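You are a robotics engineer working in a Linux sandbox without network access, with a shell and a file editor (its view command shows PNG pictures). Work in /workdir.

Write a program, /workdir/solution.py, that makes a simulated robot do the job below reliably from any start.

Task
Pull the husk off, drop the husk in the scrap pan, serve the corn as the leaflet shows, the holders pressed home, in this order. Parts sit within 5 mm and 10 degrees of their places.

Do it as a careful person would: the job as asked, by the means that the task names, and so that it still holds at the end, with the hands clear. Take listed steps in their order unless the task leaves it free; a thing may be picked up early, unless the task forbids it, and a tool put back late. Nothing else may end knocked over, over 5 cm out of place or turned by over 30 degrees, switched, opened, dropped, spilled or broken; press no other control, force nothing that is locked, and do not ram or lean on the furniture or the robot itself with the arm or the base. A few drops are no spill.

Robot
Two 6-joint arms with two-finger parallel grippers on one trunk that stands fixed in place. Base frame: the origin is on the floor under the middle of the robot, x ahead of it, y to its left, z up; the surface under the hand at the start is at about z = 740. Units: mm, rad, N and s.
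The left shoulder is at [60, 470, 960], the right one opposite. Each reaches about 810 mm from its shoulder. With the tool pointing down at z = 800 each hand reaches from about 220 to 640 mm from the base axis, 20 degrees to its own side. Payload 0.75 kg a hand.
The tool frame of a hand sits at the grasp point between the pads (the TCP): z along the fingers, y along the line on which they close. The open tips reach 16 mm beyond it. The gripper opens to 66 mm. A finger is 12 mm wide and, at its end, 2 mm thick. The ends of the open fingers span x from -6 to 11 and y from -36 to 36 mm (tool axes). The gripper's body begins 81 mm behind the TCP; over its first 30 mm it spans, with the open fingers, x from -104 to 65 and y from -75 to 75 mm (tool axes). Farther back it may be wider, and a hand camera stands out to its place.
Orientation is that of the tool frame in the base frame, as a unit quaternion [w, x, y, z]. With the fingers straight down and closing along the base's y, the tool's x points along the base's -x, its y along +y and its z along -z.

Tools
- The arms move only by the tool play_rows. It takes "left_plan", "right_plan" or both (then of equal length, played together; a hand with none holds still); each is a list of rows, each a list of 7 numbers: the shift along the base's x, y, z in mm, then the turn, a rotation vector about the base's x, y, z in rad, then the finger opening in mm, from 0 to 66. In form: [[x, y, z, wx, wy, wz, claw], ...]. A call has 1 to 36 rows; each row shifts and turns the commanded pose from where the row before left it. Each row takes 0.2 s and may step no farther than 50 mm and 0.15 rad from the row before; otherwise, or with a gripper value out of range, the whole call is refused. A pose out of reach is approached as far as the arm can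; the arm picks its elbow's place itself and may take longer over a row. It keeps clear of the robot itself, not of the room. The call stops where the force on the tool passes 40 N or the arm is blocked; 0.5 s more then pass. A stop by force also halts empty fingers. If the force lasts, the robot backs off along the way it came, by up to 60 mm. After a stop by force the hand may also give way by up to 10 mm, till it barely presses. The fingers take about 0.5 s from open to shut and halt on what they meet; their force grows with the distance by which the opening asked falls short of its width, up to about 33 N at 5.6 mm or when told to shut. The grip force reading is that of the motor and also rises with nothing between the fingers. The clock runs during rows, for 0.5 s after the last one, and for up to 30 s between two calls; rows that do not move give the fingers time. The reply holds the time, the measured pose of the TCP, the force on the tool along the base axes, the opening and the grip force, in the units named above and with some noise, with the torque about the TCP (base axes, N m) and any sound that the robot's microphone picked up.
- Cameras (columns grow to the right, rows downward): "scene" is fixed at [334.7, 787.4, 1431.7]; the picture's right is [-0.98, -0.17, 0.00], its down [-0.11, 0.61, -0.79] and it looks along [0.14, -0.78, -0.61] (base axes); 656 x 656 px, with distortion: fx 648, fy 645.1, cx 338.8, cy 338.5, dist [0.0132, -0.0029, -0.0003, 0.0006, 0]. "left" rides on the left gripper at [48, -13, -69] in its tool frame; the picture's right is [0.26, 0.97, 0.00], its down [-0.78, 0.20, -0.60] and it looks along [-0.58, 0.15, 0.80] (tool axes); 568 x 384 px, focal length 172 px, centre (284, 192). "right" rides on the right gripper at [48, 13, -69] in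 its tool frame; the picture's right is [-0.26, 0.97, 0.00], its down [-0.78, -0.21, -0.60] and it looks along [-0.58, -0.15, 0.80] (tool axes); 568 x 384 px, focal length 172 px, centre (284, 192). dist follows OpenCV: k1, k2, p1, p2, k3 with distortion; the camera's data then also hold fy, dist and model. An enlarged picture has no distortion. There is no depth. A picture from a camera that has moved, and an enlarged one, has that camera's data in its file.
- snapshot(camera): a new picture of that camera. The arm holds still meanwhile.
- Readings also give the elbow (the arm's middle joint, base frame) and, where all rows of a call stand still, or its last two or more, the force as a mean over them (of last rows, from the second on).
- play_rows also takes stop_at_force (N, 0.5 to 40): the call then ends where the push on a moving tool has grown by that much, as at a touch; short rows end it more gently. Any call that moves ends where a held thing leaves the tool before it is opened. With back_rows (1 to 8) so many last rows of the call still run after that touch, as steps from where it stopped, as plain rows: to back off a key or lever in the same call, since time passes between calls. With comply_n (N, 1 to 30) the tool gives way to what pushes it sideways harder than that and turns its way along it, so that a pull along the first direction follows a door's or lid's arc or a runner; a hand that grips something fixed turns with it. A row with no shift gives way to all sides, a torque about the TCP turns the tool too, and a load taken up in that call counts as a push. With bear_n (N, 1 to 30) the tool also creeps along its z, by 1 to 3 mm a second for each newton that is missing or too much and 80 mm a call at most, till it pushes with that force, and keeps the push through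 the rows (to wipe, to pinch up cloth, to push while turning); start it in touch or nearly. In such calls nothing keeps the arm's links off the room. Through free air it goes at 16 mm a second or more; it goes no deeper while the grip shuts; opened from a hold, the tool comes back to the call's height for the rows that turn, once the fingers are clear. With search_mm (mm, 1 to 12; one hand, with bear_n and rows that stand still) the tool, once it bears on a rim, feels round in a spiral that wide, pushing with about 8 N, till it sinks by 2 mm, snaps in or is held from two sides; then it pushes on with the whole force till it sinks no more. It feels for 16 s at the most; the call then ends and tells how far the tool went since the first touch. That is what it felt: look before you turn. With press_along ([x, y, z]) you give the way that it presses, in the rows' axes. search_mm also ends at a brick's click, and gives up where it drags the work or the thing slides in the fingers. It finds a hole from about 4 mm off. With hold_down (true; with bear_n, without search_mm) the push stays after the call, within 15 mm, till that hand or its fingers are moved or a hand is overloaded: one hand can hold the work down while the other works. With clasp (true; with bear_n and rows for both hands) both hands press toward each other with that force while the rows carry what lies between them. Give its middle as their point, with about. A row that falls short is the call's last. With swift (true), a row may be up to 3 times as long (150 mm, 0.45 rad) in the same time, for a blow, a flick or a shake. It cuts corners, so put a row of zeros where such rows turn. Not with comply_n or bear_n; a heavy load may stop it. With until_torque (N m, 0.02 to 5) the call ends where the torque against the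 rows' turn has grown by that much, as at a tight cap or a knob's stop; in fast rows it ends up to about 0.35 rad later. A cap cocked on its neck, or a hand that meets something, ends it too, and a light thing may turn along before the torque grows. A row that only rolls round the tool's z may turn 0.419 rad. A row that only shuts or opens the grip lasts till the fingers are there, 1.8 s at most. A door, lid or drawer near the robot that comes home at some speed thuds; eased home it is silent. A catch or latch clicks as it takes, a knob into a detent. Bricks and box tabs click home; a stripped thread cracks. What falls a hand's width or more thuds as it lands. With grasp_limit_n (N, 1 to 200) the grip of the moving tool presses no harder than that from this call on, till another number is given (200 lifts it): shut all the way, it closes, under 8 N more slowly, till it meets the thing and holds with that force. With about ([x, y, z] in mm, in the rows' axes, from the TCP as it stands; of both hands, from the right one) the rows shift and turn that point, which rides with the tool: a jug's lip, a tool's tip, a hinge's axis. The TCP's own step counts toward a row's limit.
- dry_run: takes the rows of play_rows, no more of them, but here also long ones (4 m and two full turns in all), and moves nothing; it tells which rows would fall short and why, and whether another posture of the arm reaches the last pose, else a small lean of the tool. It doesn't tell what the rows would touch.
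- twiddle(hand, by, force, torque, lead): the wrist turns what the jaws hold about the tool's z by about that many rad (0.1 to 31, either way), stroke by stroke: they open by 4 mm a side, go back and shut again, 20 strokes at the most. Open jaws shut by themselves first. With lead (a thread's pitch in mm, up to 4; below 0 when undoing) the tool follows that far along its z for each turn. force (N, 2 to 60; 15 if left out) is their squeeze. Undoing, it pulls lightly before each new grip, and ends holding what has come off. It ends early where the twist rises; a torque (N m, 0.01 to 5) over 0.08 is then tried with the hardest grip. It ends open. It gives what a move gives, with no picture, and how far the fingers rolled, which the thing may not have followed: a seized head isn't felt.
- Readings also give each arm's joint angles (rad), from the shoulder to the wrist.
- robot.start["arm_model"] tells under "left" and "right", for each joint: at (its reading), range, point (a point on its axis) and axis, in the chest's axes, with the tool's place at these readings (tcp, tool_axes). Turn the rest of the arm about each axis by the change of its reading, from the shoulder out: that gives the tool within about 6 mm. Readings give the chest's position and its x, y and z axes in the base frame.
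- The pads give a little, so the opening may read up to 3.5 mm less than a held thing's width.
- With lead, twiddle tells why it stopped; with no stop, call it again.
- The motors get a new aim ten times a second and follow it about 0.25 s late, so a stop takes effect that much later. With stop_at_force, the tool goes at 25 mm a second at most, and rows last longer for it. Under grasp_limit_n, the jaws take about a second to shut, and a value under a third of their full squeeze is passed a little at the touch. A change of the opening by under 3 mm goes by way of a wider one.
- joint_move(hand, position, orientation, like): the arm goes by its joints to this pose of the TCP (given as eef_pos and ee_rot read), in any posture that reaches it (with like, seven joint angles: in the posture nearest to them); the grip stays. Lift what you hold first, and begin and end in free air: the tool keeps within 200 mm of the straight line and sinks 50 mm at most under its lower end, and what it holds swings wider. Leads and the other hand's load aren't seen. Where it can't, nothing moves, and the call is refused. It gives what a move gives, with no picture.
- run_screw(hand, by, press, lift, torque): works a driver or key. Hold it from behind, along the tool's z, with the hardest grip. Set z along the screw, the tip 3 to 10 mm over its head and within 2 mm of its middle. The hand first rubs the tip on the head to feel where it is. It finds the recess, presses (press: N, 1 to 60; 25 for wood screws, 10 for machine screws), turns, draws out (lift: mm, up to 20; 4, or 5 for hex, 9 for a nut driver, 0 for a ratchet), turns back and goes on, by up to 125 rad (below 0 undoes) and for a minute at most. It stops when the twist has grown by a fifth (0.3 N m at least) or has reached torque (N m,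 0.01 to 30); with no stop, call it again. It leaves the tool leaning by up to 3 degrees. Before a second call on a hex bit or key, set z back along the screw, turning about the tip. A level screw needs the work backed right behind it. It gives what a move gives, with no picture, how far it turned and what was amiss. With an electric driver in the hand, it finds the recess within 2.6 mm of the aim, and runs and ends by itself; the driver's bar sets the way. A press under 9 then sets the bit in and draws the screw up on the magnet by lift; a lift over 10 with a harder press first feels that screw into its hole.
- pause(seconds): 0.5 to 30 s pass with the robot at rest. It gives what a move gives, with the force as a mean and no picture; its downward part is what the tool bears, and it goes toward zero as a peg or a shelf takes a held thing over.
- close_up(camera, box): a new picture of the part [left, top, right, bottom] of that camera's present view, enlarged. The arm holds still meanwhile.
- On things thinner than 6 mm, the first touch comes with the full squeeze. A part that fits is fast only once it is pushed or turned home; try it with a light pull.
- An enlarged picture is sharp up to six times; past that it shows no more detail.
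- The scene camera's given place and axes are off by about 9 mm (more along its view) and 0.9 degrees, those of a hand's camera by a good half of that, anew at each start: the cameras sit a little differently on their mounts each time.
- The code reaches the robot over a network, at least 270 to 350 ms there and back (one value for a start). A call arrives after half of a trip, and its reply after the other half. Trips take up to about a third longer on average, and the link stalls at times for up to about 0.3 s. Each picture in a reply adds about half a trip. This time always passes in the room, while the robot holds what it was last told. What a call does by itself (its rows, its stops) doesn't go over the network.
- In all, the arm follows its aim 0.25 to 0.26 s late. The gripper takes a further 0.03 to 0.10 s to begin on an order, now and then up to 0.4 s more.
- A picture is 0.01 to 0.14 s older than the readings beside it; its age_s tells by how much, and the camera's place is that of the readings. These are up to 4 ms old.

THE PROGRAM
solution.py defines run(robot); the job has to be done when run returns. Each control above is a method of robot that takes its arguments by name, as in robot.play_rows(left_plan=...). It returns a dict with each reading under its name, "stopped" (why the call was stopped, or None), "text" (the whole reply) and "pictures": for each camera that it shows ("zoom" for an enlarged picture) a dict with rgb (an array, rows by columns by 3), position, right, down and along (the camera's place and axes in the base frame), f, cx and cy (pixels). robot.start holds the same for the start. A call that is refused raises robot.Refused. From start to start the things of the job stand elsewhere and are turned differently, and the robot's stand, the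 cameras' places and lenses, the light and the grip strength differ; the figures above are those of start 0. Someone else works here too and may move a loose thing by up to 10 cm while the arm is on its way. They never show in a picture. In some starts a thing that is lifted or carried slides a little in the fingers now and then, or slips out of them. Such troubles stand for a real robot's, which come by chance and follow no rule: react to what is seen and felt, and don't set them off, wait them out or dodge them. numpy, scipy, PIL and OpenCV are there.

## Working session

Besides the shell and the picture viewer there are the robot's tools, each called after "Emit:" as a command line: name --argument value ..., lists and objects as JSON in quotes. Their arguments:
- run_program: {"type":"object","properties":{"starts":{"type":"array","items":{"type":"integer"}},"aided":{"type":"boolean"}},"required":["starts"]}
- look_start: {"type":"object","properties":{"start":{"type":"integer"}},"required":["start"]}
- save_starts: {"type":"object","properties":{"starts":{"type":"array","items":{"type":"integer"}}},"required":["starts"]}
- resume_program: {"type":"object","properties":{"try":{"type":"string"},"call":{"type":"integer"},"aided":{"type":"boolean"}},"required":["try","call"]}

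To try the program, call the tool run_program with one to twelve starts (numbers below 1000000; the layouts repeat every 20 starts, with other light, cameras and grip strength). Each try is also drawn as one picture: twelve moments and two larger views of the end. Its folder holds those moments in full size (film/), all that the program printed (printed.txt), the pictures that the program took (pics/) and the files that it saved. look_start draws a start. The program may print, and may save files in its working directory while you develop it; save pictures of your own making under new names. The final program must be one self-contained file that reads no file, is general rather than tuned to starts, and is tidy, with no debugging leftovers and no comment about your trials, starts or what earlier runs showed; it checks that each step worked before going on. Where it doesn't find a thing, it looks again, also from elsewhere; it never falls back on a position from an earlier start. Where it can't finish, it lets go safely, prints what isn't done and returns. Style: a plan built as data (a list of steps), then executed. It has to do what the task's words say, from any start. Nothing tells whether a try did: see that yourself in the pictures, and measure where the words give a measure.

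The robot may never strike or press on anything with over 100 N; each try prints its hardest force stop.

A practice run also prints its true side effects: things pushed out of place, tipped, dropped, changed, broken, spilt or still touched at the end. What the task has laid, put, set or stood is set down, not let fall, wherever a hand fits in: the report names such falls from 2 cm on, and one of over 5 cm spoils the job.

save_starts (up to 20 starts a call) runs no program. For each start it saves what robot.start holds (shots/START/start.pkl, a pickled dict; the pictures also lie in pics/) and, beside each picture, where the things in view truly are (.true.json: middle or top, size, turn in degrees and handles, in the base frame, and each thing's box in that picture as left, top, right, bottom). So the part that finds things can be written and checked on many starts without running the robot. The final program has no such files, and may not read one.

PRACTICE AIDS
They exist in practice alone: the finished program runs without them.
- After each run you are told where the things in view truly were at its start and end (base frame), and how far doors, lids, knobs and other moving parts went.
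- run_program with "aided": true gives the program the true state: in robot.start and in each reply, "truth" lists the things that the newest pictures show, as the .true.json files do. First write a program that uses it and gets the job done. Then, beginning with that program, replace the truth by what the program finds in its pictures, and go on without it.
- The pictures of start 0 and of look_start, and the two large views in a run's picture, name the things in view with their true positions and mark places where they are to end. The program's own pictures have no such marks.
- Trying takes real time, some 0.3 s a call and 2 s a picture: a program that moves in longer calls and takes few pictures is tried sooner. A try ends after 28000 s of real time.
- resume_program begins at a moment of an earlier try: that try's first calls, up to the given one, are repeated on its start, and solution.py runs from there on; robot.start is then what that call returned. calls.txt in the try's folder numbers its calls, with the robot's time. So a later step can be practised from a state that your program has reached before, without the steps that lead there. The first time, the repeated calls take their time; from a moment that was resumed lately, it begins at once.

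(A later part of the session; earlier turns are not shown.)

```bash
cd /workdir; cat src/a_geom.py src/b_arm.py
```

```text
import copy
import itertools

import cv2
import numpy as np
from scipy.optimize import least_squares, lsq_linear
from scipy.spatial.transform import Rotation

DEG = np.pi / 180
TABLE = 740.0
UP = np.array([0.0, 0.0, 1.0])


class Trouble(Exception):
    """A step did not work out."""


class Setback(Trouble):
    """What the step before did has come undone."""


# ---------------------------------------------------------------- geometry

def vec(*values):
    return np.array(values, float)


def unit(v):
    return v / (np.linalg.norm(v, axis=-1, keepdims=True) + 1e-12)


def turn(w):
    return cv2.Rodrigues(np.asarray(w, float))[0]


def rot_y(a):
    c, s = np.cos(a), np.sin(a)
    return np.array([[c, 0, s], [0, 1, 0], [-s, 0, c]])


def rot_z(a):
    c, s = np.cos(a), np.sin(a)
    return np.array([[c, -s, 0], [s, c, 0], [0, 0, 1]])


def rotvec(R):
    return Rotation.from_matrix(R).as_rotvec()


def level(heading):
    """The level unit vector with this heading."""
    return vec(np.cos(heading), np.sin(heading), 0)


def heading_of(v):
    return np.arctan2(v[1], v[0])


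def wrap(a):
    return (a + np.pi) % (2 * np.pi) - np.pi


class Pose:
    """A rigid frame: origin p, axes in the columns of R."""

    def __init__(self, p, R):
        self.p, self.R = np.asarray(p, float), R

    def __mul__(self, other):
        return Pose(self.p + self.R @ other.p, self.R @ other.R)

    def inverse(self):
        return Pose(-self.R.T @ self.p, self.R.T)

    def outer(self, points):
        return np.asarray(points) @ self.R.T + self.p

    def inner(self, points):
        return (np.asarray(points) - self.p) @ self.R

    def shifted(self, d):
        return Pose(self.p + d, self.R)

    def nudged(self, x):
        """Shifted by x[:3] and turned about its own origin by x[3:6]."""
        return Pose(self.p + x[:3], turn(x[3:6]) @ self.R)

    def towards(self, other, t):
        return self.nudged(t * np.r_[other.p - self.p, rotvec(other.R @ self.R.T)])


def tool_axes(heading, lean, bank=0.0, camera_up=True):
    """Fingers lean from straight down toward a heading and are banked about that heading."""
    R = rot_z(heading) @ turn([bank, 0, 0]) @ rot_y(-lean) @ np.diag([1.0, -1.0, -1.0])
    return R if camera_up else R @ rot_z(np.pi)


# ---------------------------------------------------------------- arm model

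SHOULDER = {"left": vec(60, 470, 960), "right": vec(60, -470, 960)}
MIRROR = {"left": vec(-1, 1, 1, -1, 1, -1), "right": np.ones(6)}
UPPER_ARM, FOREARM, HAND = vec(59.55, 0, 300), 300.0, 199.7
JOINT_LOW = vec(-3.05, -1.81, 0.035, -3.05, -1.83, -3.05)
JOINT_HIGH = vec(3.05, 1.22, 3.10, 3.05, 2.19, 3.05)


def arm_frames(side, q):
    """Elbow, wrist and the frames along the arm at joint angles q."""
    q = q * MIRROR[side]
    waist = rot_z(q[0])
    elbow = SHOULDER[side] + waist @ rot_y(q[1]) @ UPPER_ARM
    forearm = waist @ rot_y(q[1] + q[2]) @ rot_z(q[3])
    wrist = elbow + forearm[:, 2] * FOREARM
    R = forearm @ rot_y(q[4]) @ rot_z(q[5])
    return waist, elbow, forearm, wrist, Pose(wrist + R[:, 2] * HAND, R)


def forward(side, q):
    return arm_frames(side, q)[-1]


def inverse(side, pose):
    """Joint angles for a tool pose (elbow up, wrist bent down), or None beyond the reach."""
    w = pose.p - pose.R[:, 2] * HAND - SHOULDER[side]
    d, upper = np.linalg.norm(w), np.linalg.norm(UPPER_ARM)
    if not 100 < d < upper + FOREARM:
        return None
    crank = np.arctan2(UPPER_ARM[0], UPPER_ARM[2])
    first = np.arctan2(np.hypot(w[0], w[1]), w[2]) - np.arccos(
        (upper ** 2 + d ** 2 - FOREARM ** 2) / (2 * upper * d))
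    bend = np.pi - np.arccos((upper ** 2 + FOREARM ** 2 - d ** 2) / (2 * upper * FOREARM))
    M = (rot_z(heading_of(w)) @ rot_y(first + bend)).T @ pose.R
    return MIRROR[side] * vec(heading_of(w), first - crank, bend + crank, np.arctan2(M[1, 2], M[0, 2]),
                              np.arccos(np.clip(M[2, 2], -1, 1)), np.arctan2(M[2, 1], -M[2, 0]))


def joint_torques(side, q, force=None, at=None, load=0.0):
    """Torques (N m) on the joints from a force at a point, or else from gravity with a load (kg) in the hand."""
    waist, elbow, forearm, wrist, tool = arm_frames(side, q)
    shoulder = SHOULDER[side]
    axes = np.array([UP, waist[:, 1], waist[:, 1], forearm[:, 2], forearm[:, 1], tool.R[:, 2]])
    pivots = np.array([shoulder, shoulder, elbow, wrist, wrist, wrist])
    if force is not None:
        pushes = [(force, at, 6)]
    else:
        masses = [(0.8, shoulder + 0.7 * (elbow - shoulder), 2), (0.75, elbow + 0.6 * (wrist - elbow), 3),
                  (0.95, tool.outer([-8, 0, -115]), 6), (load, tool.p, 6)]
        pushes = [(-9.81 * mass * UP, point, joints) for mass, point, joints in masses]
    torques = sum((np.cross(point - pivots, f) * axes).sum(1) * (np.arange(6) < joints)
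                  for f, point, joints in pushes)
    return torques * MIRROR[side] / 1000


def jacobian(side, q):
    """How the TCP moves with the joints, in mm per rad."""
    at = forward(side, q).p
    return 1000 * np.array([joint_torques(side, q, way, at) for way in np.eye(3)])


# ---------------------------------------------------------------- arm control

SAG = vec(0, 2.75, 2.0, 22, 22, 22) / 1000        # rad per N m of gravity
SLACK = vec(5.5, 3.5, 8, 2.0, 1.8, 5.0) / 1000    # rad by which a joint trails its command
SLACK_PER_TORQUE = vec(0, 1.23, 0, 0, 0, 0) / 1000
JOINT_READINGS = [0, 1, 3, 4, 5, 6]
HAND_CORNERS = np.array([(x, s * y, z) for s in (-1, 1) for x, y, z in
                         [(3, 36, 16), (65, 35, -78), (-102, 25, -96), (-111, 25, -117), (25, 75, -81),
                          (-25, 75, -81), (45, 45, -210), (-45, 45, -210)]])
WRIST_OVER_TRUNK = ([150, 204, 205], [900, 866, 0])      # at these x, the robot keeps its wrists above these z
SAFE_Z = TABLE + 105      # nothing within reach on the table is as high
INWARD = {"left": -1, "right": 1}      # the way along y in which each hand faces the other
PARKED = {side: Pose(vec(340, -330 * way, 950), tool_axes(way * 90 * DEG, 10 * DEG)) for side, way in INWARD.items()}


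class Arm:
    """One arm: its calibration, its readings, and commands that allow for sag and friction."""

    def __init__(self, side, reply):
        self.side = side
        self.offset = np.zeros(6)      # true joint angles less their readings
        self.drift = np.zeros(6)       # what sag and friction do beyond their model
        self.way = np.zeros(6)         # the way in which each joint last moved
        self.thing = self.held = None  # what the hand holds, and its pose in the tool's frame
        self.bound = False             # what it holds is fast to something else
        self.rise = 0.6                # mm above a hole at which its spikes go in
        self.gains = np.ones(3)        # for the red, green and blue of its camera
        self.astray = True             # the robot's command is not known exactly
        self.read(reply)
        self.claw = min(66.0, self.width)
        self.command = self.aim = self.reading.copy()      # what the robot is told, and where that should lead
        self.trim = np.zeros(3)        # the shift by which errors have been made up for since the last long move
        self.lens = View(reply["pictures"][side])
        self.mount = self.given_mount = self.read_pose.inverse() * self.lens.pose

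    def read(self, reply):
        w, x, y, z = reply[self.side + "_ee_rot"]
        self.read_pose = Pose(reply[self.side + "_eef_pos"], Rotation.from_quat([x, y, z, w]).as_matrix())
        self.reading = np.array(reply[self.side + "_joint angles"])[JOINT_READINGS]
        self.width = reply[self.side + "_gripper_width"]
        self.force = np.array(reply[self.side + "_contact_force"])
        # The reading of the TCP is finer than those of the joints.
        J, rest = jacobian(self.side, self.reading), self.read_pose.p - forward(self.side, self.reading).p
        self.reading += J.T @ np.linalg.solve(J @ J.T + 80 ** 2 * np.eye(3), rest)

    @property
    def q(self):
        return self.reading + self.offset

    @property
    def pose(self):
        """Where the tool truly is."""
        return forward(self.side, self.q)

    def solve(self, pose, margin=0.05):
        """True joint angles for a pose, or None if it is not well within reach."""
        q = inverse(self.side, pose)
        if q is None or q[4] < 0.15 or q[2] < 0.3 + margin:
            return None
        read = q - self.offset
        x, _, z = arm_frames(self.side, read)[3]
        if z < np.interp(x, *WRIST_OVER_TRUNK):
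            return None
        return q if np.all(read > JOINT_LOW + margin) and np.all(read < JOINT_HIGH - margin) else None

    def line(self, *poses, start=None):
        """Joint path that takes the tool in straight lines through these poses."""
        path = [self.q if start is None else start]
        for pose in poses:
            first = forward(self.side, path[-1])
            span = np.linalg.norm(pose.p - first.p) / 12 + np.linalg.norm(rotvec(pose.R @ first.R.T)) / 0.06
            for t in np.linspace(0, 1, int(span) + 2)[1:]:
                q = inverse(self.side, first.towards(pose, t))
                if q is None or np.abs(q - path[-1]).max() > 1.0:
                    raise Trouble(f"the {self.side} hand cannot follow a line to {pose.p.round()}")
                path.append(q)
        return path

    def lowest(self, pose):
        cargo = [self.held.outer(self.thing.kind.points)] if self.thing else []
        return pose.outer(np.vstack([HAND_CORNERS, *cargo]))[:, 2].min()

    def raised(self, pose, floor=SAFE_Z):
        """The pose lifted until the hand clears the floor, and drawn in if it must be."""
        pose = pose.shifted(UP * max(0, floor - self.lowest(pose)))
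        inward = unit((SHOULDER[self.side] - pose.p) * [1, 1, 0])
        for mm in range(0, 100, 4):
            if self.solve(pose.shifted(mm * inward), 0.02) is not None:
                return pose.shifted(mm * inward)
        raise Trouble(f"the {self.side} hand cannot pass over {pose.p.round()}")

    def route(self, pose, floor=SAFE_Z):
        """Joint path to a pose: straight up, over everything on the table, and straight down."""
        if self.solve(pose, 0.02) is None:
            raise Trouble(f"the {self.side} hand cannot reach {pose.p.round()}")
        path = self.line(self.raised(self.pose, floor))
        first, last = path[-1], inverse(self.side, self.raised(pose, floor))
        for q in np.linspace(first, last, int(np.abs(last - first).max() / 0.1) + 2)[1:]:
            path.append(inverse(self.side, self.raised(forward(self.side, q), floor)))
        return path + self.line(pose, start=last)[1:]

    def lag(self, q, way):
        """How far the command must lie beyond joint angles q while the joints move in these ways."""
        torque = joint_torques(self.side, q, load=self.thing.kind.mass if self.thing else 0)
        return -SAG * torque + way * (SLACK + SLACK_PER_TORQUE * np.abs(torque))

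    def timed(self, path, speed):
        """Resamples a joint path into one point a row, easing in and out."""
        dense = [path[0]]
        for q in path[1:]:
            dense += list(np.linspace(dense[-1], q, int(np.abs(q - dense[-1]).max() / 0.05) + 2)[1:])
        poses = [forward(self.side, q) for q in dense]
        steps = [max(np.linalg.norm(b.p - a.p) / (speed / 5), np.linalg.norm(rotvec(b.R @ a.R.T)) / 0.115,
                     np.abs(qb - qa).max() / 0.16, 1e-6)
                 for a, b, qa, qb in zip(poses, poses[1:], dense, dense[1:])]
        rows = np.r_[0, np.cumsum(steps)]
        count = int(np.ceil(rows[-1] + 1.8))
        pace = np.minimum(np.minimum(0.55 * np.arange(1, count + 1), 0.3 * np.arange(count, 0, -1)), 1)
        return [np.array([np.interp(t, rows, column) for column in np.array(dense).T])
                for t in np.cumsum(pace) / pace.sum() * rows[-1]]

    def commands(self, points):
        """The commanded joint angles that make the arm pass through these true ones."""
        out = []
        for before, q in zip([self.q] + points, points):
            self.way = np.where(np.abs(q - before) > 2e-4, np.sign(q - before), self.way)
            out.append(q - self.offset + self.drift + self.lag(q, self.way))
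        self.aim, self.trim = points[-1], np.zeros(3)
        return out

    def step(self, change):
        """The command that moves the joints by a small change, across their slack if they turn back."""
        way = np.where(np.abs(change) > 3e-4, np.sign(change), self.way)
        command = self.command + change + self.lag(self.q, way) - self.lag(self.q, self.way)
        self.way = way
        return command

    def amended(self, change, shift):
        """Adds a small shift of the tool to a change of the joints.

        The wrist, which has little slack, does most of it; the other joints turn back only if they must."""
        J = jacobian(self.side, self.q)
        roll = 100 * vec(0, 0, 0, np.cos(self.q[4]), 0, 1)
        costs, wanted = np.vstack([J, roll, np.diag([100, 100, 100, 10, 10, 3])]), np.r_[shift, np.zeros(7)]
        way = np.where(np.abs(change) > 3e-4, np.sign(change), self.way) * [1, 1, 1, 0, 0, 0]
        more = lsq_linear(costs, wanted, (np.where(way > 0, -change, -1), np.where(way < 0, -change, 1)), "bvls").x
        if np.linalg.norm(J @ more - shift) > 0.2 + 0.4 * np.linalg.norm(shift):
            more = np.linalg.lstsq(costs, wanted, rcond=None)[0]
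        return change + more

    @property
    def error(self):
        """How far the tool, or what it holds, is from where it should be."""
        point = self.held.p if self.thing else np.zeros(3)
        return self.pose.outer(point) - forward(self.side, self.aim).outer(point)

    def steer(self, pose, pressing=np.zeros(3)):
        """The command for a short step to a pose. It makes up for the error, except in the way that it presses.

        A small error is made up for only in part, since the joints stick and then slip."""
        aim = inverse(self.side, pose)
        if aim is None:
            raise Trouble(f"the {self.side} hand cannot reach {pose.p.round()}")
        error = self.error - (self.error @ pressing) * pressing
        trim = np.clip(self.trim - 0.8 * error + 0.5 * np.clip(error, -1.2, 1.2), -7, 7)
        change = self.amended(aim - self.aim, trim - self.trim)
        self.aim, self.trim = aim, trim
        return self.step(change)

    def learn(self, before):
        """After a move through free air: notes what the model missed in the joints that have moved."""
        missed = self.command - self.reading - self.lag(self.q, self.way)
        moved = (self.q - before) * self.way > 0.001
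        self.drift = np.clip(np.where(moved, 0.3 * self.drift + 0.7 * missed, self.drift), -0.03, 0.03)

    def rows(self, commands):
        """Rows for play_rows that lead from the present command through these."""
        out = []
        for q in commands:
            a, b = forward(self.side, self.command), forward(self.side, q)
            step = np.r_[b.p - a.p, rotvec(b.R @ a.R.T)]
            parts = int(max(np.linalg.norm(step[:3]) / 49, np.linalg.norm(step[3:]) / 0.148)) + 1
            out += [[*map(float, step / parts), float(self.claw)]] * parts
            self.command = q
        return out


class Rig:
    """The robot with both arms."""

    def __init__(self, robot):
        self.robot = robot
        self.left, self.right = Arm("left", robot.start), Arm("right", robot.start)
        self.arms = (self.left, self.right)
        self.snaps = 0      # how many have been heard

    def note(self, reply):
        for arm in self.arms:
            arm.read(reply)
        self.reply = reply
        self.snaps += reply["text"].count("snap")

    def sync(self, arm, q):
        """Moves by the joints to true angles q, after which the command is known exactly."""
        command = q - arm.offset + arm.lag(q, 0)
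        pose = forward(arm.side, command)
        x, y, z, w = Rotation.from_matrix(pose.R).as_quat()
        self.note(self.robot.joint_move(hand=arm.side, position=pose.p.tolist(), orientation=[w, x, y, z],
                                        like=np.insert(command, 2, 0).tolist()))
        arm.command, arm.aim, arm.way, arm.astray = command, q, np.zeros(6), False

    def play(self, commands, hold=0):
        """Plays the commands of one or both arms together; hold adds rows that stand still."""
        plans = {arm: arm.rows(qs) for arm, qs in commands.items()}
        length = max(len(rows) for rows in plans.values()) + hold
        for arm, rows in plans.items():
            rows += [[0.0] * 6 + [float(arm.claw)]] * (length - len(rows))
        for first in range(0, length, 36):
            self.note(self.robot.play_rows(**{arm.side + "_plan": rows[first:first + 36]
                                              for arm, rows in plans.items()}))
            if self.reply["stopped"] or "out of reach" in self.reply["text"]:
                for arm in plans:
                    arm.command, arm.astray = arm.reading + arm.drift + arm.lag(arm.q, 0), True
                raise Trouble(f"a move was cut short: {self.reply['stopped'] or 'out of reach'}")

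    def ease(self, commands):
        """Takes one or both arms to commands that lie close by."""
        self.play({arm: [arm.command + (q - arm.command) * t for t in (0.5, 0.9, 1)] for arm, q in commands.items()})

    def follow(self, paths, speed=170, free=True):
        """Takes one or both arms along joint paths; free tells that they touch nothing."""
        before = {arm: arm.q for arm in paths}
        points = {arm: arm.timed(path, speed) for arm, path in paths.items()}
        self.play({arm: arm.commands(qs) for arm, qs in points.items()})
        for arm, qs in points.items():
            if free:
                arm.learn(qs[-4] if len(qs) > 6 else before[arm])

    def move(self, arm, *poses, speed=170, free=True):
        self.follow({arm: arm.line(*poses)}, speed, free)

    def go(self, arm, pose, alone=True):
        """Takes a hand to a pose by way of free air; the other one gives way unless they work together."""
        if alone:
            self.give_way(arm, pose)
        if arm.astray:
            self.move(arm, arm.raised(arm.pose), speed=100, free=False)
            self.sync(arm, arm.q)
        self.follow({arm: arm.route(pose)}, 200)

    def give_way(self, arm, pose):
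        """Parks the other hand if it is near a pose to which this one will go."""
        if (self.other(arm).pose.p[1] - pose.p[1]) * INWARD[arm.side] < 270:
            self.park(self.other(arm))

    def park(self, arm):
        if np.linalg.norm(arm.pose.p - PARKED[arm.side].p) > 25:
            self.go(arm, PARKED[arm.side], alone=False)

    def other(self, arm):
        return self.left if arm is self.right else self.right

    def settle(self, arm, pose, within=1.2):
        """Corrects what friction has left of the error to a pose."""
        for _ in range(4):
            if np.linalg.norm(arm.error) < within:
                break
            self.ease({arm: arm.steer(pose)})

    def grip(self, arm, width):
        """Opens or shuts the fingers and returns the opening."""
        arm.claw = width
        self.play({arm: []}, hold=1)
        return arm.width

    def look(self, arm=None, box=None):
        """A picture from a hand's camera (with its true pose) or from the scene camera."""
        name = arm.side if arm else "scene"
        if box is None:
            picture = self.robot.snapshot(camera=name)["pictures"][name]
        else:
            picture = self.robot.close_up(camera=name, box=[int(b) for b in box])["pictures"]["zoom"]
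        view = View(picture)
        if arm:
            arm.reading = inverse(arm.side, view.pose * arm.given_mount.inverse())
            view.arm, view.reading, view.width = arm, arm.reading, arm.width
            view.pose = arm.pose * arm.mount
            view.balance(arm.gains)
            if arm.thing:
                view.cargo = (arm.pose * arm.held).outer(arm.thing.kind.points)
        return view

    def look_closely(self, arm, points):
        """An enlarged picture of the place round these points."""
        pixels = arm.lens.pixel((arm.pose * arm.mount).inner(points))
        size = vec(arm.lens.breadth, arm.lens.height)
        half = size / 2 * np.clip((np.ptp(pixels, axis=0) / size).max(), 0.2, 1)
        middle = np.clip((pixels.min(0) + pixels.max(0)) / 2, half, size - half)
        return self.look(arm, np.r_[middle - half, middle + half])
```

```bash
cd /workdir; cat src/c_view.py src/d_server.py
```

```text
# ---------------------------------------------------------------- pictures

class View:
    """A picture with its camera. The camera's frame has x to the right, y down and z along the view."""

    def __init__(self, picture):
        self.rgb = np.ascontiguousarray(picture["rgb"])
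        self.f, self.centre = picture["f"], vec(picture["cx"], picture["cy"])
        self.height, self.breadth = self.rgb.shape[:2]
        if "dist" in picture:
            lens = np.array([[self.f, 0, self.centre[0] - 0.5], [0, picture["fy"], self.centre[1] - 0.5], [0, 0, 1]])
            ideal = lens.copy()
            ideal[1, 1] = self.f
            self.rgb = cv2.undistort(self.rgb, lens, np.array(picture["dist"], float), None, ideal)
        u, _, v = np.linalg.svd(np.stack([picture["right"], picture["down"], picture["along"]], 1))
        self.pose = Pose(picture["position"], u @ v)
        self.image = cv2.GaussianBlur(np.sqrt(self.rgb.astype(np.float32) / 255), (0, 0), 0.7)
        self.arm = self.cargo = None

    def balance(self, gains):
        """Takes out the colour cast; glare stays white."""
        glare = np.clip((self.image.min(-1, keepdims=True) - 0.85) / 0.12, 0, 1)
        self.image = (self.image * (gains + glare * (1 - gains))).astype(np.float32)

    def coarser(self, times):
        """The same view with pixels so many times as wide."""
        view = copy.copy(self)
        view.image = cv2.resize(self.image, None, fx=1 / times, fy=1 / times, interpolation=cv2.INTER_AREA)
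        view.f, view.centre, (view.height, view.breadth) = self.f / times, self.centre / times, view.image.shape[:2]
        return view

    def pixel(self, points):
        """Where points given in the camera's frame are seen."""
        return self.centre + self.f * points[..., :2] / np.maximum(points[..., 2:], 1e-3)

    def project(self, points):
        return self.pixel(self.pose.inner(points))

    def ray(self, pixels):
        flat = (np.asarray(pixels, float) - self.centre) / self.f
        return np.concatenate([flat, np.ones(flat.shape[:-1] + (1,))], -1)

    def on_plane(self, pixels, z):
        """The points at height z that are seen in these pixels."""
        d = self.ray(pixels) @ self.pose.R.T
        return self.pose.p + d * (z - self.pose.p[2]) / np.minimum(d[..., 2:], -1e-3)

    def shows(self, pixels, margin=2):
        return np.all((pixels > margin) & (pixels < vec(self.breadth, self.height) - margin), -1)

    def sample(self, image, pixels):
        at = (np.clip(pixels, -1e4, 1e4) - 0.5).astype(np.float32).reshape(len(pixels), -1, 2)
        values = cv2.remap(image, at[..., 0], at[..., 1], cv2.INTER_LINEAR, borderMode=cv2.BORDER_REPLICATE)
        return values.reshape(pixels.shape[:-1] + image.shape[2:])


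def segment(a, b, count):
    """Edge samples (point, tangent) along a straight edge."""
    a, b = vec(*a), vec(*b)
    t = (np.arange(count)[:, None] + 0.5) / count
    return np.hstack([a + (b - a) * t, np.tile(unit(b - a), (count, 1))])


def circle(centre, radius, count):
    """Edge samples along a circle about the z axis."""
    a = np.arange(count) * 2 * np.pi / count
    return np.hstack([centre + radius * np.stack([np.cos(a), np.sin(a), 0 * a], 1),
                      np.stack([-np.sin(a), np.cos(a), 0 * a], 1)])


def turned_part(*profile):
    """Corner points of a convex round part, from (z, radius) pairs."""
    return np.vstack([circle(vec(0, 0, z), radius, 32)[:, :3] for z, radius in profile])


def silhouette(parts, camera, spacing, wanted=None):
    """Edge samples round the outline of a solid of convex parts, with the inside against their normals."""
    def flat(points):
        points = camera.inner(points)
        return points[:, :2] / np.maximum(points[:, 2:], 1.0)

    rings = [part[cv2.convexHull(flat(part).astype(np.float32), returnPoints=False)[::-1, 0]] for part in parts]
    edges = []
    for ring in rings[:wanted]:
        steps = np.roll(ring, -1, 0) - ring
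        way = np.r_[0, np.cumsum(np.linalg.norm(steps, axis=1))]
        at = np.arange(spacing / 2, way[-1], spacing)
        k = np.searchsorted(way, at) - 1
        points = ring[k] + unit(steps[k]) * (at - way[k])[:, None]
        free = np.ones(len(points), bool)
        for other in (flat(r) for r in rings if r is not ring):
            normals = unit(np.roll(other, -1, 0) - other)[:, ::-1] * [-1, 1]
            free &= (flat(points) @ normals.T - (other * normals).sum(1)).max(1) > 0.002
        edges.append(np.hstack([points, unit(steps[k])])[free])
    return np.vstack(edges)


def find_edges(view, edges, reach, response):
    """Looks across each edge sample (camera's frame) for the best edge within reach (pixels).

    Returns its pixel, the normal and its strength."""
    at = view.pixel(edges[:, :3])
    along = unit(view.pixel(edges[:, :3] + 0.5 * edges[:, 3:]) - at)
    normal = along[:, ::-1] * [-1, 1]
    span = int(np.ceil(np.max(reach))) + 2
    steps = np.arange(-span, span + 1)
    across = at[:, None] + normal[:, None] * steps[:, None]
    profile = sum(view.sample(view.image, across + along[:, None] * t) for t in (-1.5, 0, 1.5)) / 3
    strength = response(profile) * view.shows(across[:, 1:-1])
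    steps, reach = steps[1:-1], reach[:, None]
    peak = np.zeros(strength.shape, bool)
    peak[:, 1:-1] = (strength[:, 1:-1] >= strength[:, :-2]) & (strength[:, 1:-1] > strength[:, 2:])
    score = np.sqrt(np.maximum(strength, 0)) * peak * np.exp(-1.4 * (steps / reach) ** 2) * (np.abs(steps) <= reach)
    row, top = np.arange(len(edges)), np.clip(score.argmax(1), 1, len(steps) - 2)
    a, b, c = (strength[row, top + k] for k in (-1, 0, 1))
    shift = steps[top] + np.clip(0.5 * (a - c) / np.minimum(a - 2 * b + c, -1e-9), -0.5, 0.5)
    return at + normal * shift[:, None], normal, b * (score[row, top] > 0)


def colour_step(colour):
    """A response to edges that have this colour on their inner side."""
    def response(profile):
        c = colour(profile)
        return c[:, :-2] - c[:, 2:]
    return response


def gauss_newton(residuals, x):
    r = residuals(x)
    J = np.stack([(residuals(x + 1e-4 * e) - r) / 1e-4 for e in np.eye(len(x))], 1)
    return x - np.linalg.lstsq(J, r, rcond=None)[0]


class EdgeFit:
    """Fits a thing to the edges in a picture.

    camera(x) is the camera's pose in the thing's frame; each x is a priori 0 give or take 1. Each feature is a
    pair: edges(camera) gives the samples that can be seen, and response rates the edges found across them.
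    reaches are the search widths in mm, round by round. score counts the samples found, share is their part."""

    def __init__(self, view, camera, x, features, reaches, faint=0.015, noise=1.0):
        self.x = np.array(x, float)
        for mm in reaches:
            eye, found = camera(self.x), []
            for edges, response in features:
                samples = edges(eye)
                seen = np.hstack([eye.inner(samples[:, :3]), samples[:, 3:] @ eye.R])
                use = (seen[:, 2] > 15) & view.shows(view.pixel(seen[:, :3]), 3)
                if use.any():
                    reach = np.clip(mm * view.f / seen[use, 2], 2, 60)
                    found.append((samples[use, :3], reach, *find_edges(view, seen[use], reach, response)))
            if sum(len(f[0]) for f in found) < 6:
                self.share = self.score = 0.0
                return
            self.points, reach, self.at, self.normal, strength = map(np.concatenate, zip(*found))
            trust = np.clip((strength - faint) / (3.3 * faint), 0, 1)
            for _ in range(3):
                weight = np.sqrt(trust) / (1 + (self.misses(view, camera(self.x)) / (0.3 * reach)) ** 2) / noise
                self.x = gauss_newton(lambda x: np.r_[weight * self.misses(view, camera(x)), x], self.x)
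            miss = np.abs(self.misses(view, camera(self.x))) / reach
            self.good = (trust > 0.3) & (miss < 0.5)
            self.score = (trust * np.exp(-4 * miss ** 2)).sum()
            self.share = self.score / len(miss)

    def misses(self, view, eye):
        return ((view.pixel(eye.inner(self.points)) - self.at) * self.normal).sum(1)


def best(fits):
    return max(fits, key=lambda fit: fit.score, default=None)


# ---------------------------------------------------------------- the fingers in their own camera

TIP_Z, TIP_X = 16.0, (-2.4, 7.9)
GAP_PER_WIDTH = 1.037
FINGER_SECTIONS = np.array([(-58, -24, 29, 30), (-40, -22, 29, 28), (-32, -19, 17.5, 24), (TIP_Z, *TIP_X, 1.8)])


def finger_edges(width):
    edges = []
    for s in (-1, 1):
        y = s * width / 2 * GAP_PER_WIDTH
        back, front = vec(TIP_X[0], y, TIP_Z), vec(TIP_X[1], y + s * 1.74, TIP_Z)
        edges += [segment(back, (TIP_X[1], y, TIP_Z), 8),
                  segment(front, front + 22 * vec(0.199, s * 0.444, -1), 14),
                  segment(back, back + 22 * vec(-0.346, s * 0.094, -1), 14)]
    return np.vstack(edges)


def behind_fingers(view, points, grow=1.0):
    """Tells which points (camera's frame) the camera's own fingers hide."""
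    eye, points = view.arm.mount.p, view.arm.mount.outer(points)
    z = np.r_[np.arange(-57, TIP_Z, 1.5), TIP_Z + grow]
    t = (z - eye[2]) / np.maximum(points[:, 2:] - eye[2], 1e-3)
    x, y = (eye[k] + t * (points[:, k, None] - eye[k]) for k in (0, 1))
    back, front, thick = (np.interp(z, FINGER_SECTIONS[:, 0], FINGER_SECTIONS[:, k]) for k in (1, 2, 3))
    y = np.abs(y) - view.width / 2 * GAP_PER_WIDTH
    return np.any((t > 0) & (t < 1.03) & (x > back - grow) & (x < front + grow) & (y > -grow) & (y < thick + grow), 1)


def unhidden(view, edges):
    """Wraps edges(camera) so that it leaves out what the fingers hide."""
    def visible(eye):
        samples = edges(eye)
        return samples[~behind_fingers(view, eye.inner(samples[:, :3]))]
    return visible


def finger_mask(view):
    """Pixels in which the fingers, and what they hold, hide the table."""
    rows, columns = np.indices((view.height // 4, view.breadth // 4))
    rays = view.ray(4 * np.stack([columns, rows], -1).reshape(-1, 2) + 2)
    hidden = behind_fingers(view, 500 * rays).reshape(rows.shape).astype(np.uint8)
    hidden = cv2.resize(hidden, (view.breadth, view.height), interpolation=cv2.INTER_NEAREST)
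    if view.cargo is not None:
        cv2.fillConvexPoly(hidden, cv2.convexHull(np.clip(view.project(view.cargo), -5000, 5000).astype(np.int32)), 1)
    return hidden > 0


def calibrate_mount(view):
    """Finds where the camera sits from its picture of the open fingers before the server."""
    given, edges = view.arm.mount, finger_edges(view.width)
    spread = vec(8, 8, 10, 0.004, 0.004, 0.008)
    blue = cv2.GaussianBlur(view.image[..., 2], (0, 0), 2.5)
    slope = np.hypot(cv2.Sobel(blue, -1, 1, 0), cv2.Sobel(blue, -1, 0, 1)) * (cv2.erode(blue, np.ones((11, 11))) < 0.6)
    grid = np.stack(np.meshgrid(*[np.arange(-n, n + 1, 1.5) for n in (18, 15, 27)]), -1).reshape(-1, 3)
    pixels = view.pixel(given.inner(edges[None, :, :3] - grid[:, None]))
    scores = np.sqrt(view.sample(slope, pixels) * view.shows(pixels)).mean(1)

    def response(profile):
        b = profile[..., 2]
        return np.abs(b[:, 2:] - b[:, :-2]) * (np.minimum(b[:, 2:], b[:, :-2]) < 0.65)

    fit = best(EdgeFit(view, lambda x: given.nudged(x * spread), np.r_[grid[i], 0, 0, 0] / spread,
                       [(lambda eye: edges, response)], (3, 1.5, 0.7, 0.5), 0.03) for i in np.argsort(-scores)[:4])
    return given.nudged(fit.x * spread) if fit.score > 0.6 * len(edges) else None


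# ---------------------------------------------------------------- the server
# Its frame lies on the table under its middle; x points to the ring and y along the grooves.

GROOVES = -127.0 + 65 * np.arange(4)
GROOVE_TOP, GROOVE_FLOOR, GROOVE_END = 22.35, 10.8, 85.1      # half widths and half length
PLATE_Z, LIP_Z, RIB_Z = 8.2, 13.0, 18.0
PLATE_X, PLATE_Y, RIBS_END = 162.0, 91.7, 103.4
RING_X, RING_IN, RING_OUT, RING_Z = 134.2, 23.7, 27.8, 15.3


def server_edges():
    tops = np.r_[-PLATE_X, (GROOVES[:, None] + [-GROOVE_TOP, GROOVE_TOP]).ravel(), RIBS_END]
    at_lip = np.interp(LIP_Z, [PLATE_Z, RIB_Z], [GROOVE_FLOOR, GROOVE_TOP])
    edges = [segment((x, -83, RIB_Z), (x, 83, RIB_Z), 24) for x in tops]
    edges += [circle(vec(RING_X, 0, RING_Z), radius, 24) for radius in (RING_IN, RING_OUT)]
    for s in (-1, 1):
        end, side = s * GROOVE_END, s * PLATE_Y
        for x in GROOVES:
            edges += [segment((x + s * GROOVE_FLOOR, -81, PLATE_Z), (x + s * GROOVE_FLOOR, 81, PLATE_Z), 24),
                      segment((x - GROOVE_FLOOR, end, LIP_Z), (x + GROOVE_FLOOR, end, LIP_Z), 5)]
            edges += [segment((x + t * GROOVE_TOP, end, RIB_Z), (x + t * at_lip, end, LIP_Z), 2) for t in (-1, 1)]
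        edges += [segment((a + 1, end, RIB_Z), (b - 1, end, RIB_Z), 5) for a, b in tops.reshape(-1, 2)]
        edges += [segment((6 - PLATE_X, side, LIP_Z), (RIBS_END - 2, side, LIP_Z), 40),
                  segment((14 - PLATE_X, side, 0.5), (PLATE_X - 32, side, 0.5), 40),
                  segment((RIBS_END + 3, side, PLATE_Z), (PLATE_X - 32, side, PLATE_Z), 5),
                  segment((PLATE_X, s * 30, PLATE_Z), (PLATE_X, s * 60, PLATE_Z), 6)]
    return np.vstack(edges)


SERVER_EDGES = server_edges()


def server_height(x, y):
    off_groove = np.abs(x - GROOVES[np.clip(np.round((x - GROOVES[0]) / 65), 0, 3).astype(int)])
    plate = (np.abs(x) < PLATE_X) & (np.abs(y) < PLATE_Y)
    ribbed = plate & (x < RIBS_END)
    ribs = np.interp(off_groove, [GROOVE_FLOOR, GROOVE_TOP], [PLATE_Z, RIB_Z])
    height = np.where(ribbed, np.where(np.abs(y) < GROOVE_END, ribs, LIP_Z), plate * PLATE_Z)
    r = np.hypot(x - RING_X, y)
    return np.where((r > RING_IN) & (r < RING_OUT), RING_Z, height)


def server_feature(view, things):
    """The server's edges, less those that it, the fingers or these things (in its frame) hide; and their response."""
    def visible(eye):
        points = SERVER_EDGES[:, None, :3]
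        near, far = (points + unit(eye.p - points) * mm[:, None] for mm in (np.arange(1.5, 30, 1.5), np.arange(0, 100, 4)))
        clear = [near[..., 2] > server_height(near[..., 0], near[..., 1]) - 0.01] + [t.distance(far) > 2 for t in things]
        return SERVER_EDGES[np.hstack(clear).all(1)]

    return unhidden(view, visible), server_response


def blueness(c):
    return (c[..., 2] - c[..., 0]) / (c.sum(-1) + 0.3)


def server_response(profile):
    """Colour steps with the server's blue on one side, and no finger on the other."""
    wide = np.pad(profile, ((0, 0), (1, 1), (0, 0)), "edge")
    blue = blueness(wide)
    finger = (wide.mean(-1) < 0.5) & (np.abs(blue) < 0.035)
    fitting = (np.maximum(blue[:, :-4], blue[:, 4:]) > 0.02) & ~finger[:, :-4] & ~finger[:, 4:]
    return np.linalg.norm(profile[:, 2:] - profile[:, :-2], axis=-1) * fitting


def server_outline(view):
    """Rays (camera's frame) to where the server's blue borders on the table."""
    blue = blueness(view.image)
    mask = cv2.morphologyEx(((blue > 0) & ~finger_mask(view)).astype(np.uint8), cv2.MORPH_OPEN, np.ones((3, 3)))
    rows, columns = np.indices(mask.shape)
    ground = view.on_plane(np.stack([columns, rows], -1) + 0.5, TABLE + 10)
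    mask &= (np.abs(ground[..., 0] - 450) < 270) & (np.abs(ground[..., 1]) < 450)
    labels = cv2.connectedComponents(mask)[1]
    deep_blue = np.bincount(labels.ravel(), ((blue > 0.05) * mask).ravel())
    mask = (deep_blue > max(60, 0.2 * deep_blue.max()))[labels].astype(np.uint8)
    wood = cv2.dilate(((blue < -0.055) & (corn_yellow(view.image) < 0.07)).astype(np.uint8), np.ones((7, 7)))
    border = (mask - cv2.erode(mask, np.ones((3, 3)))) & wood
    return view.ray(np.argwhere(border)[::2, ::-1] + 0.5), ground[mask > 0]


def match_outline(rays, camera, x):
    """Adjusts x until the rays from camera(x) meet the server's outline."""
    def residuals(x):
        eye = camera(x)
        d = rays @ eye.R.T
        points = eye.p + d * ((PLATE_Z - eye.p[2]) / np.minimum(d[:, 2], -0.05))[:, None]
        radius = np.where(points[:, 0] > 0, 30, 5)
        out = np.abs(points[:, :2]) - [PLATE_X, PLATE_Y] + radius[:, None]
        return np.r_[(np.linalg.norm(np.maximum(out, 0), axis=1) + np.minimum(out.max(1), 0) - radius) / 3, 3 * x]

    for scale in (6, 2, 1):
        x = least_squares(residuals, x, loss="cauchy", f_scale=scale, max_nfev=30).x
    return x


def planar(x, y, yaw):
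    return Pose(vec(x, y, TABLE), rot_z(yaw))


def seek_server(view, guess=None, doubt=1.0, served=()):
    """Finds the server in a picture whose camera's pose is in some doubt. Returns the fit, or None."""
    rays, ground = server_outline(view)
    if len(rays) < 40:
        return None
    if guess is None:
        hull = cv2.convexHull(ground[:, :2].astype(np.float32))
        (x, y), (a, b), angle = cv2.minAreaRect(hull)
        yaw = (angle + (0 if a > b else 90) + 90) % 180 - 90
        guess = planar(x, y, yaw * DEG)
    spread = np.r_[40, 40, 0.2, doubt * vec(10, 10, 10, 0.05, 0.05, 0.05)]

    def camera(x):
        x = x * spread
        return (guess * Pose(vec(x[0], x[1], 0), rot_z(x[2]))).inverse() * view.pose.nudged(x[3:])

    x = match_outline(rays, camera, np.zeros(9))
    trials = [x + vec(dx, 0, 0, 0, 0, dz, 0, 0, 0) / spread for dx in (0, -7, 7) for dz in (0, -6 * doubt, 6 * doubt)]
    features = [server_feature(view, served)]
    rough = best(EdgeFit(view, camera, x, features, (5, 3, 2)) for x in trials)
    fit = EdgeFit(view, camera, rough.x, features, (2, 1.2))
    fit.server = guess * Pose(vec(*(fit.x * spread)[:2], 0), rot_z(fit.x[2] * spread[2]))
    return fit if fit.share > 0.4 and fit.score > 100 else None


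def adjust_arms(sightings, server):
    """The joint offsets, mount errors and server's pose that agree with all (view, fit) sightings of it.

    Also returns by how many pixels each sighting is missed."""
    arms = list(dict.fromkeys(view.arm for view, _ in sightings))
    spread = np.r_[vec(1.2, 1.2, 1.2, 2.5, 2.5, 2.5) * DEG, 0.7, 0.7, 0.7, 0.003, 0.003, 0.005]

    def unpack(x):
        return (server * Pose(vec(50 * x[0], 50 * x[1], 0), rot_z(0.2 * x[2])),
                {arm: x[3 + 12 * i:15 + 12 * i] * spread for i, arm in enumerate(arms)})

    def misses(x):
        place, errors = unpack(x)
        for view, fit in sightings:
            arm, error = view.arm, errors[view.arm]
            camera = place.inverse() * forward(arm.side, view.reading + error[:6]) * arm.mount.nudged(error[6:])
            yield fit.misses(view, camera)[fit.good]

    x = np.zeros(3 + 12 * len(arms))
    for _ in range(5):
        x = gauss_newton(lambda x: np.concatenate([3 * x, *misses(x)]), x)
    return *unpack(x), np.array([np.sqrt(np.mean(miss ** 2)) for miss in misses(x)])
```

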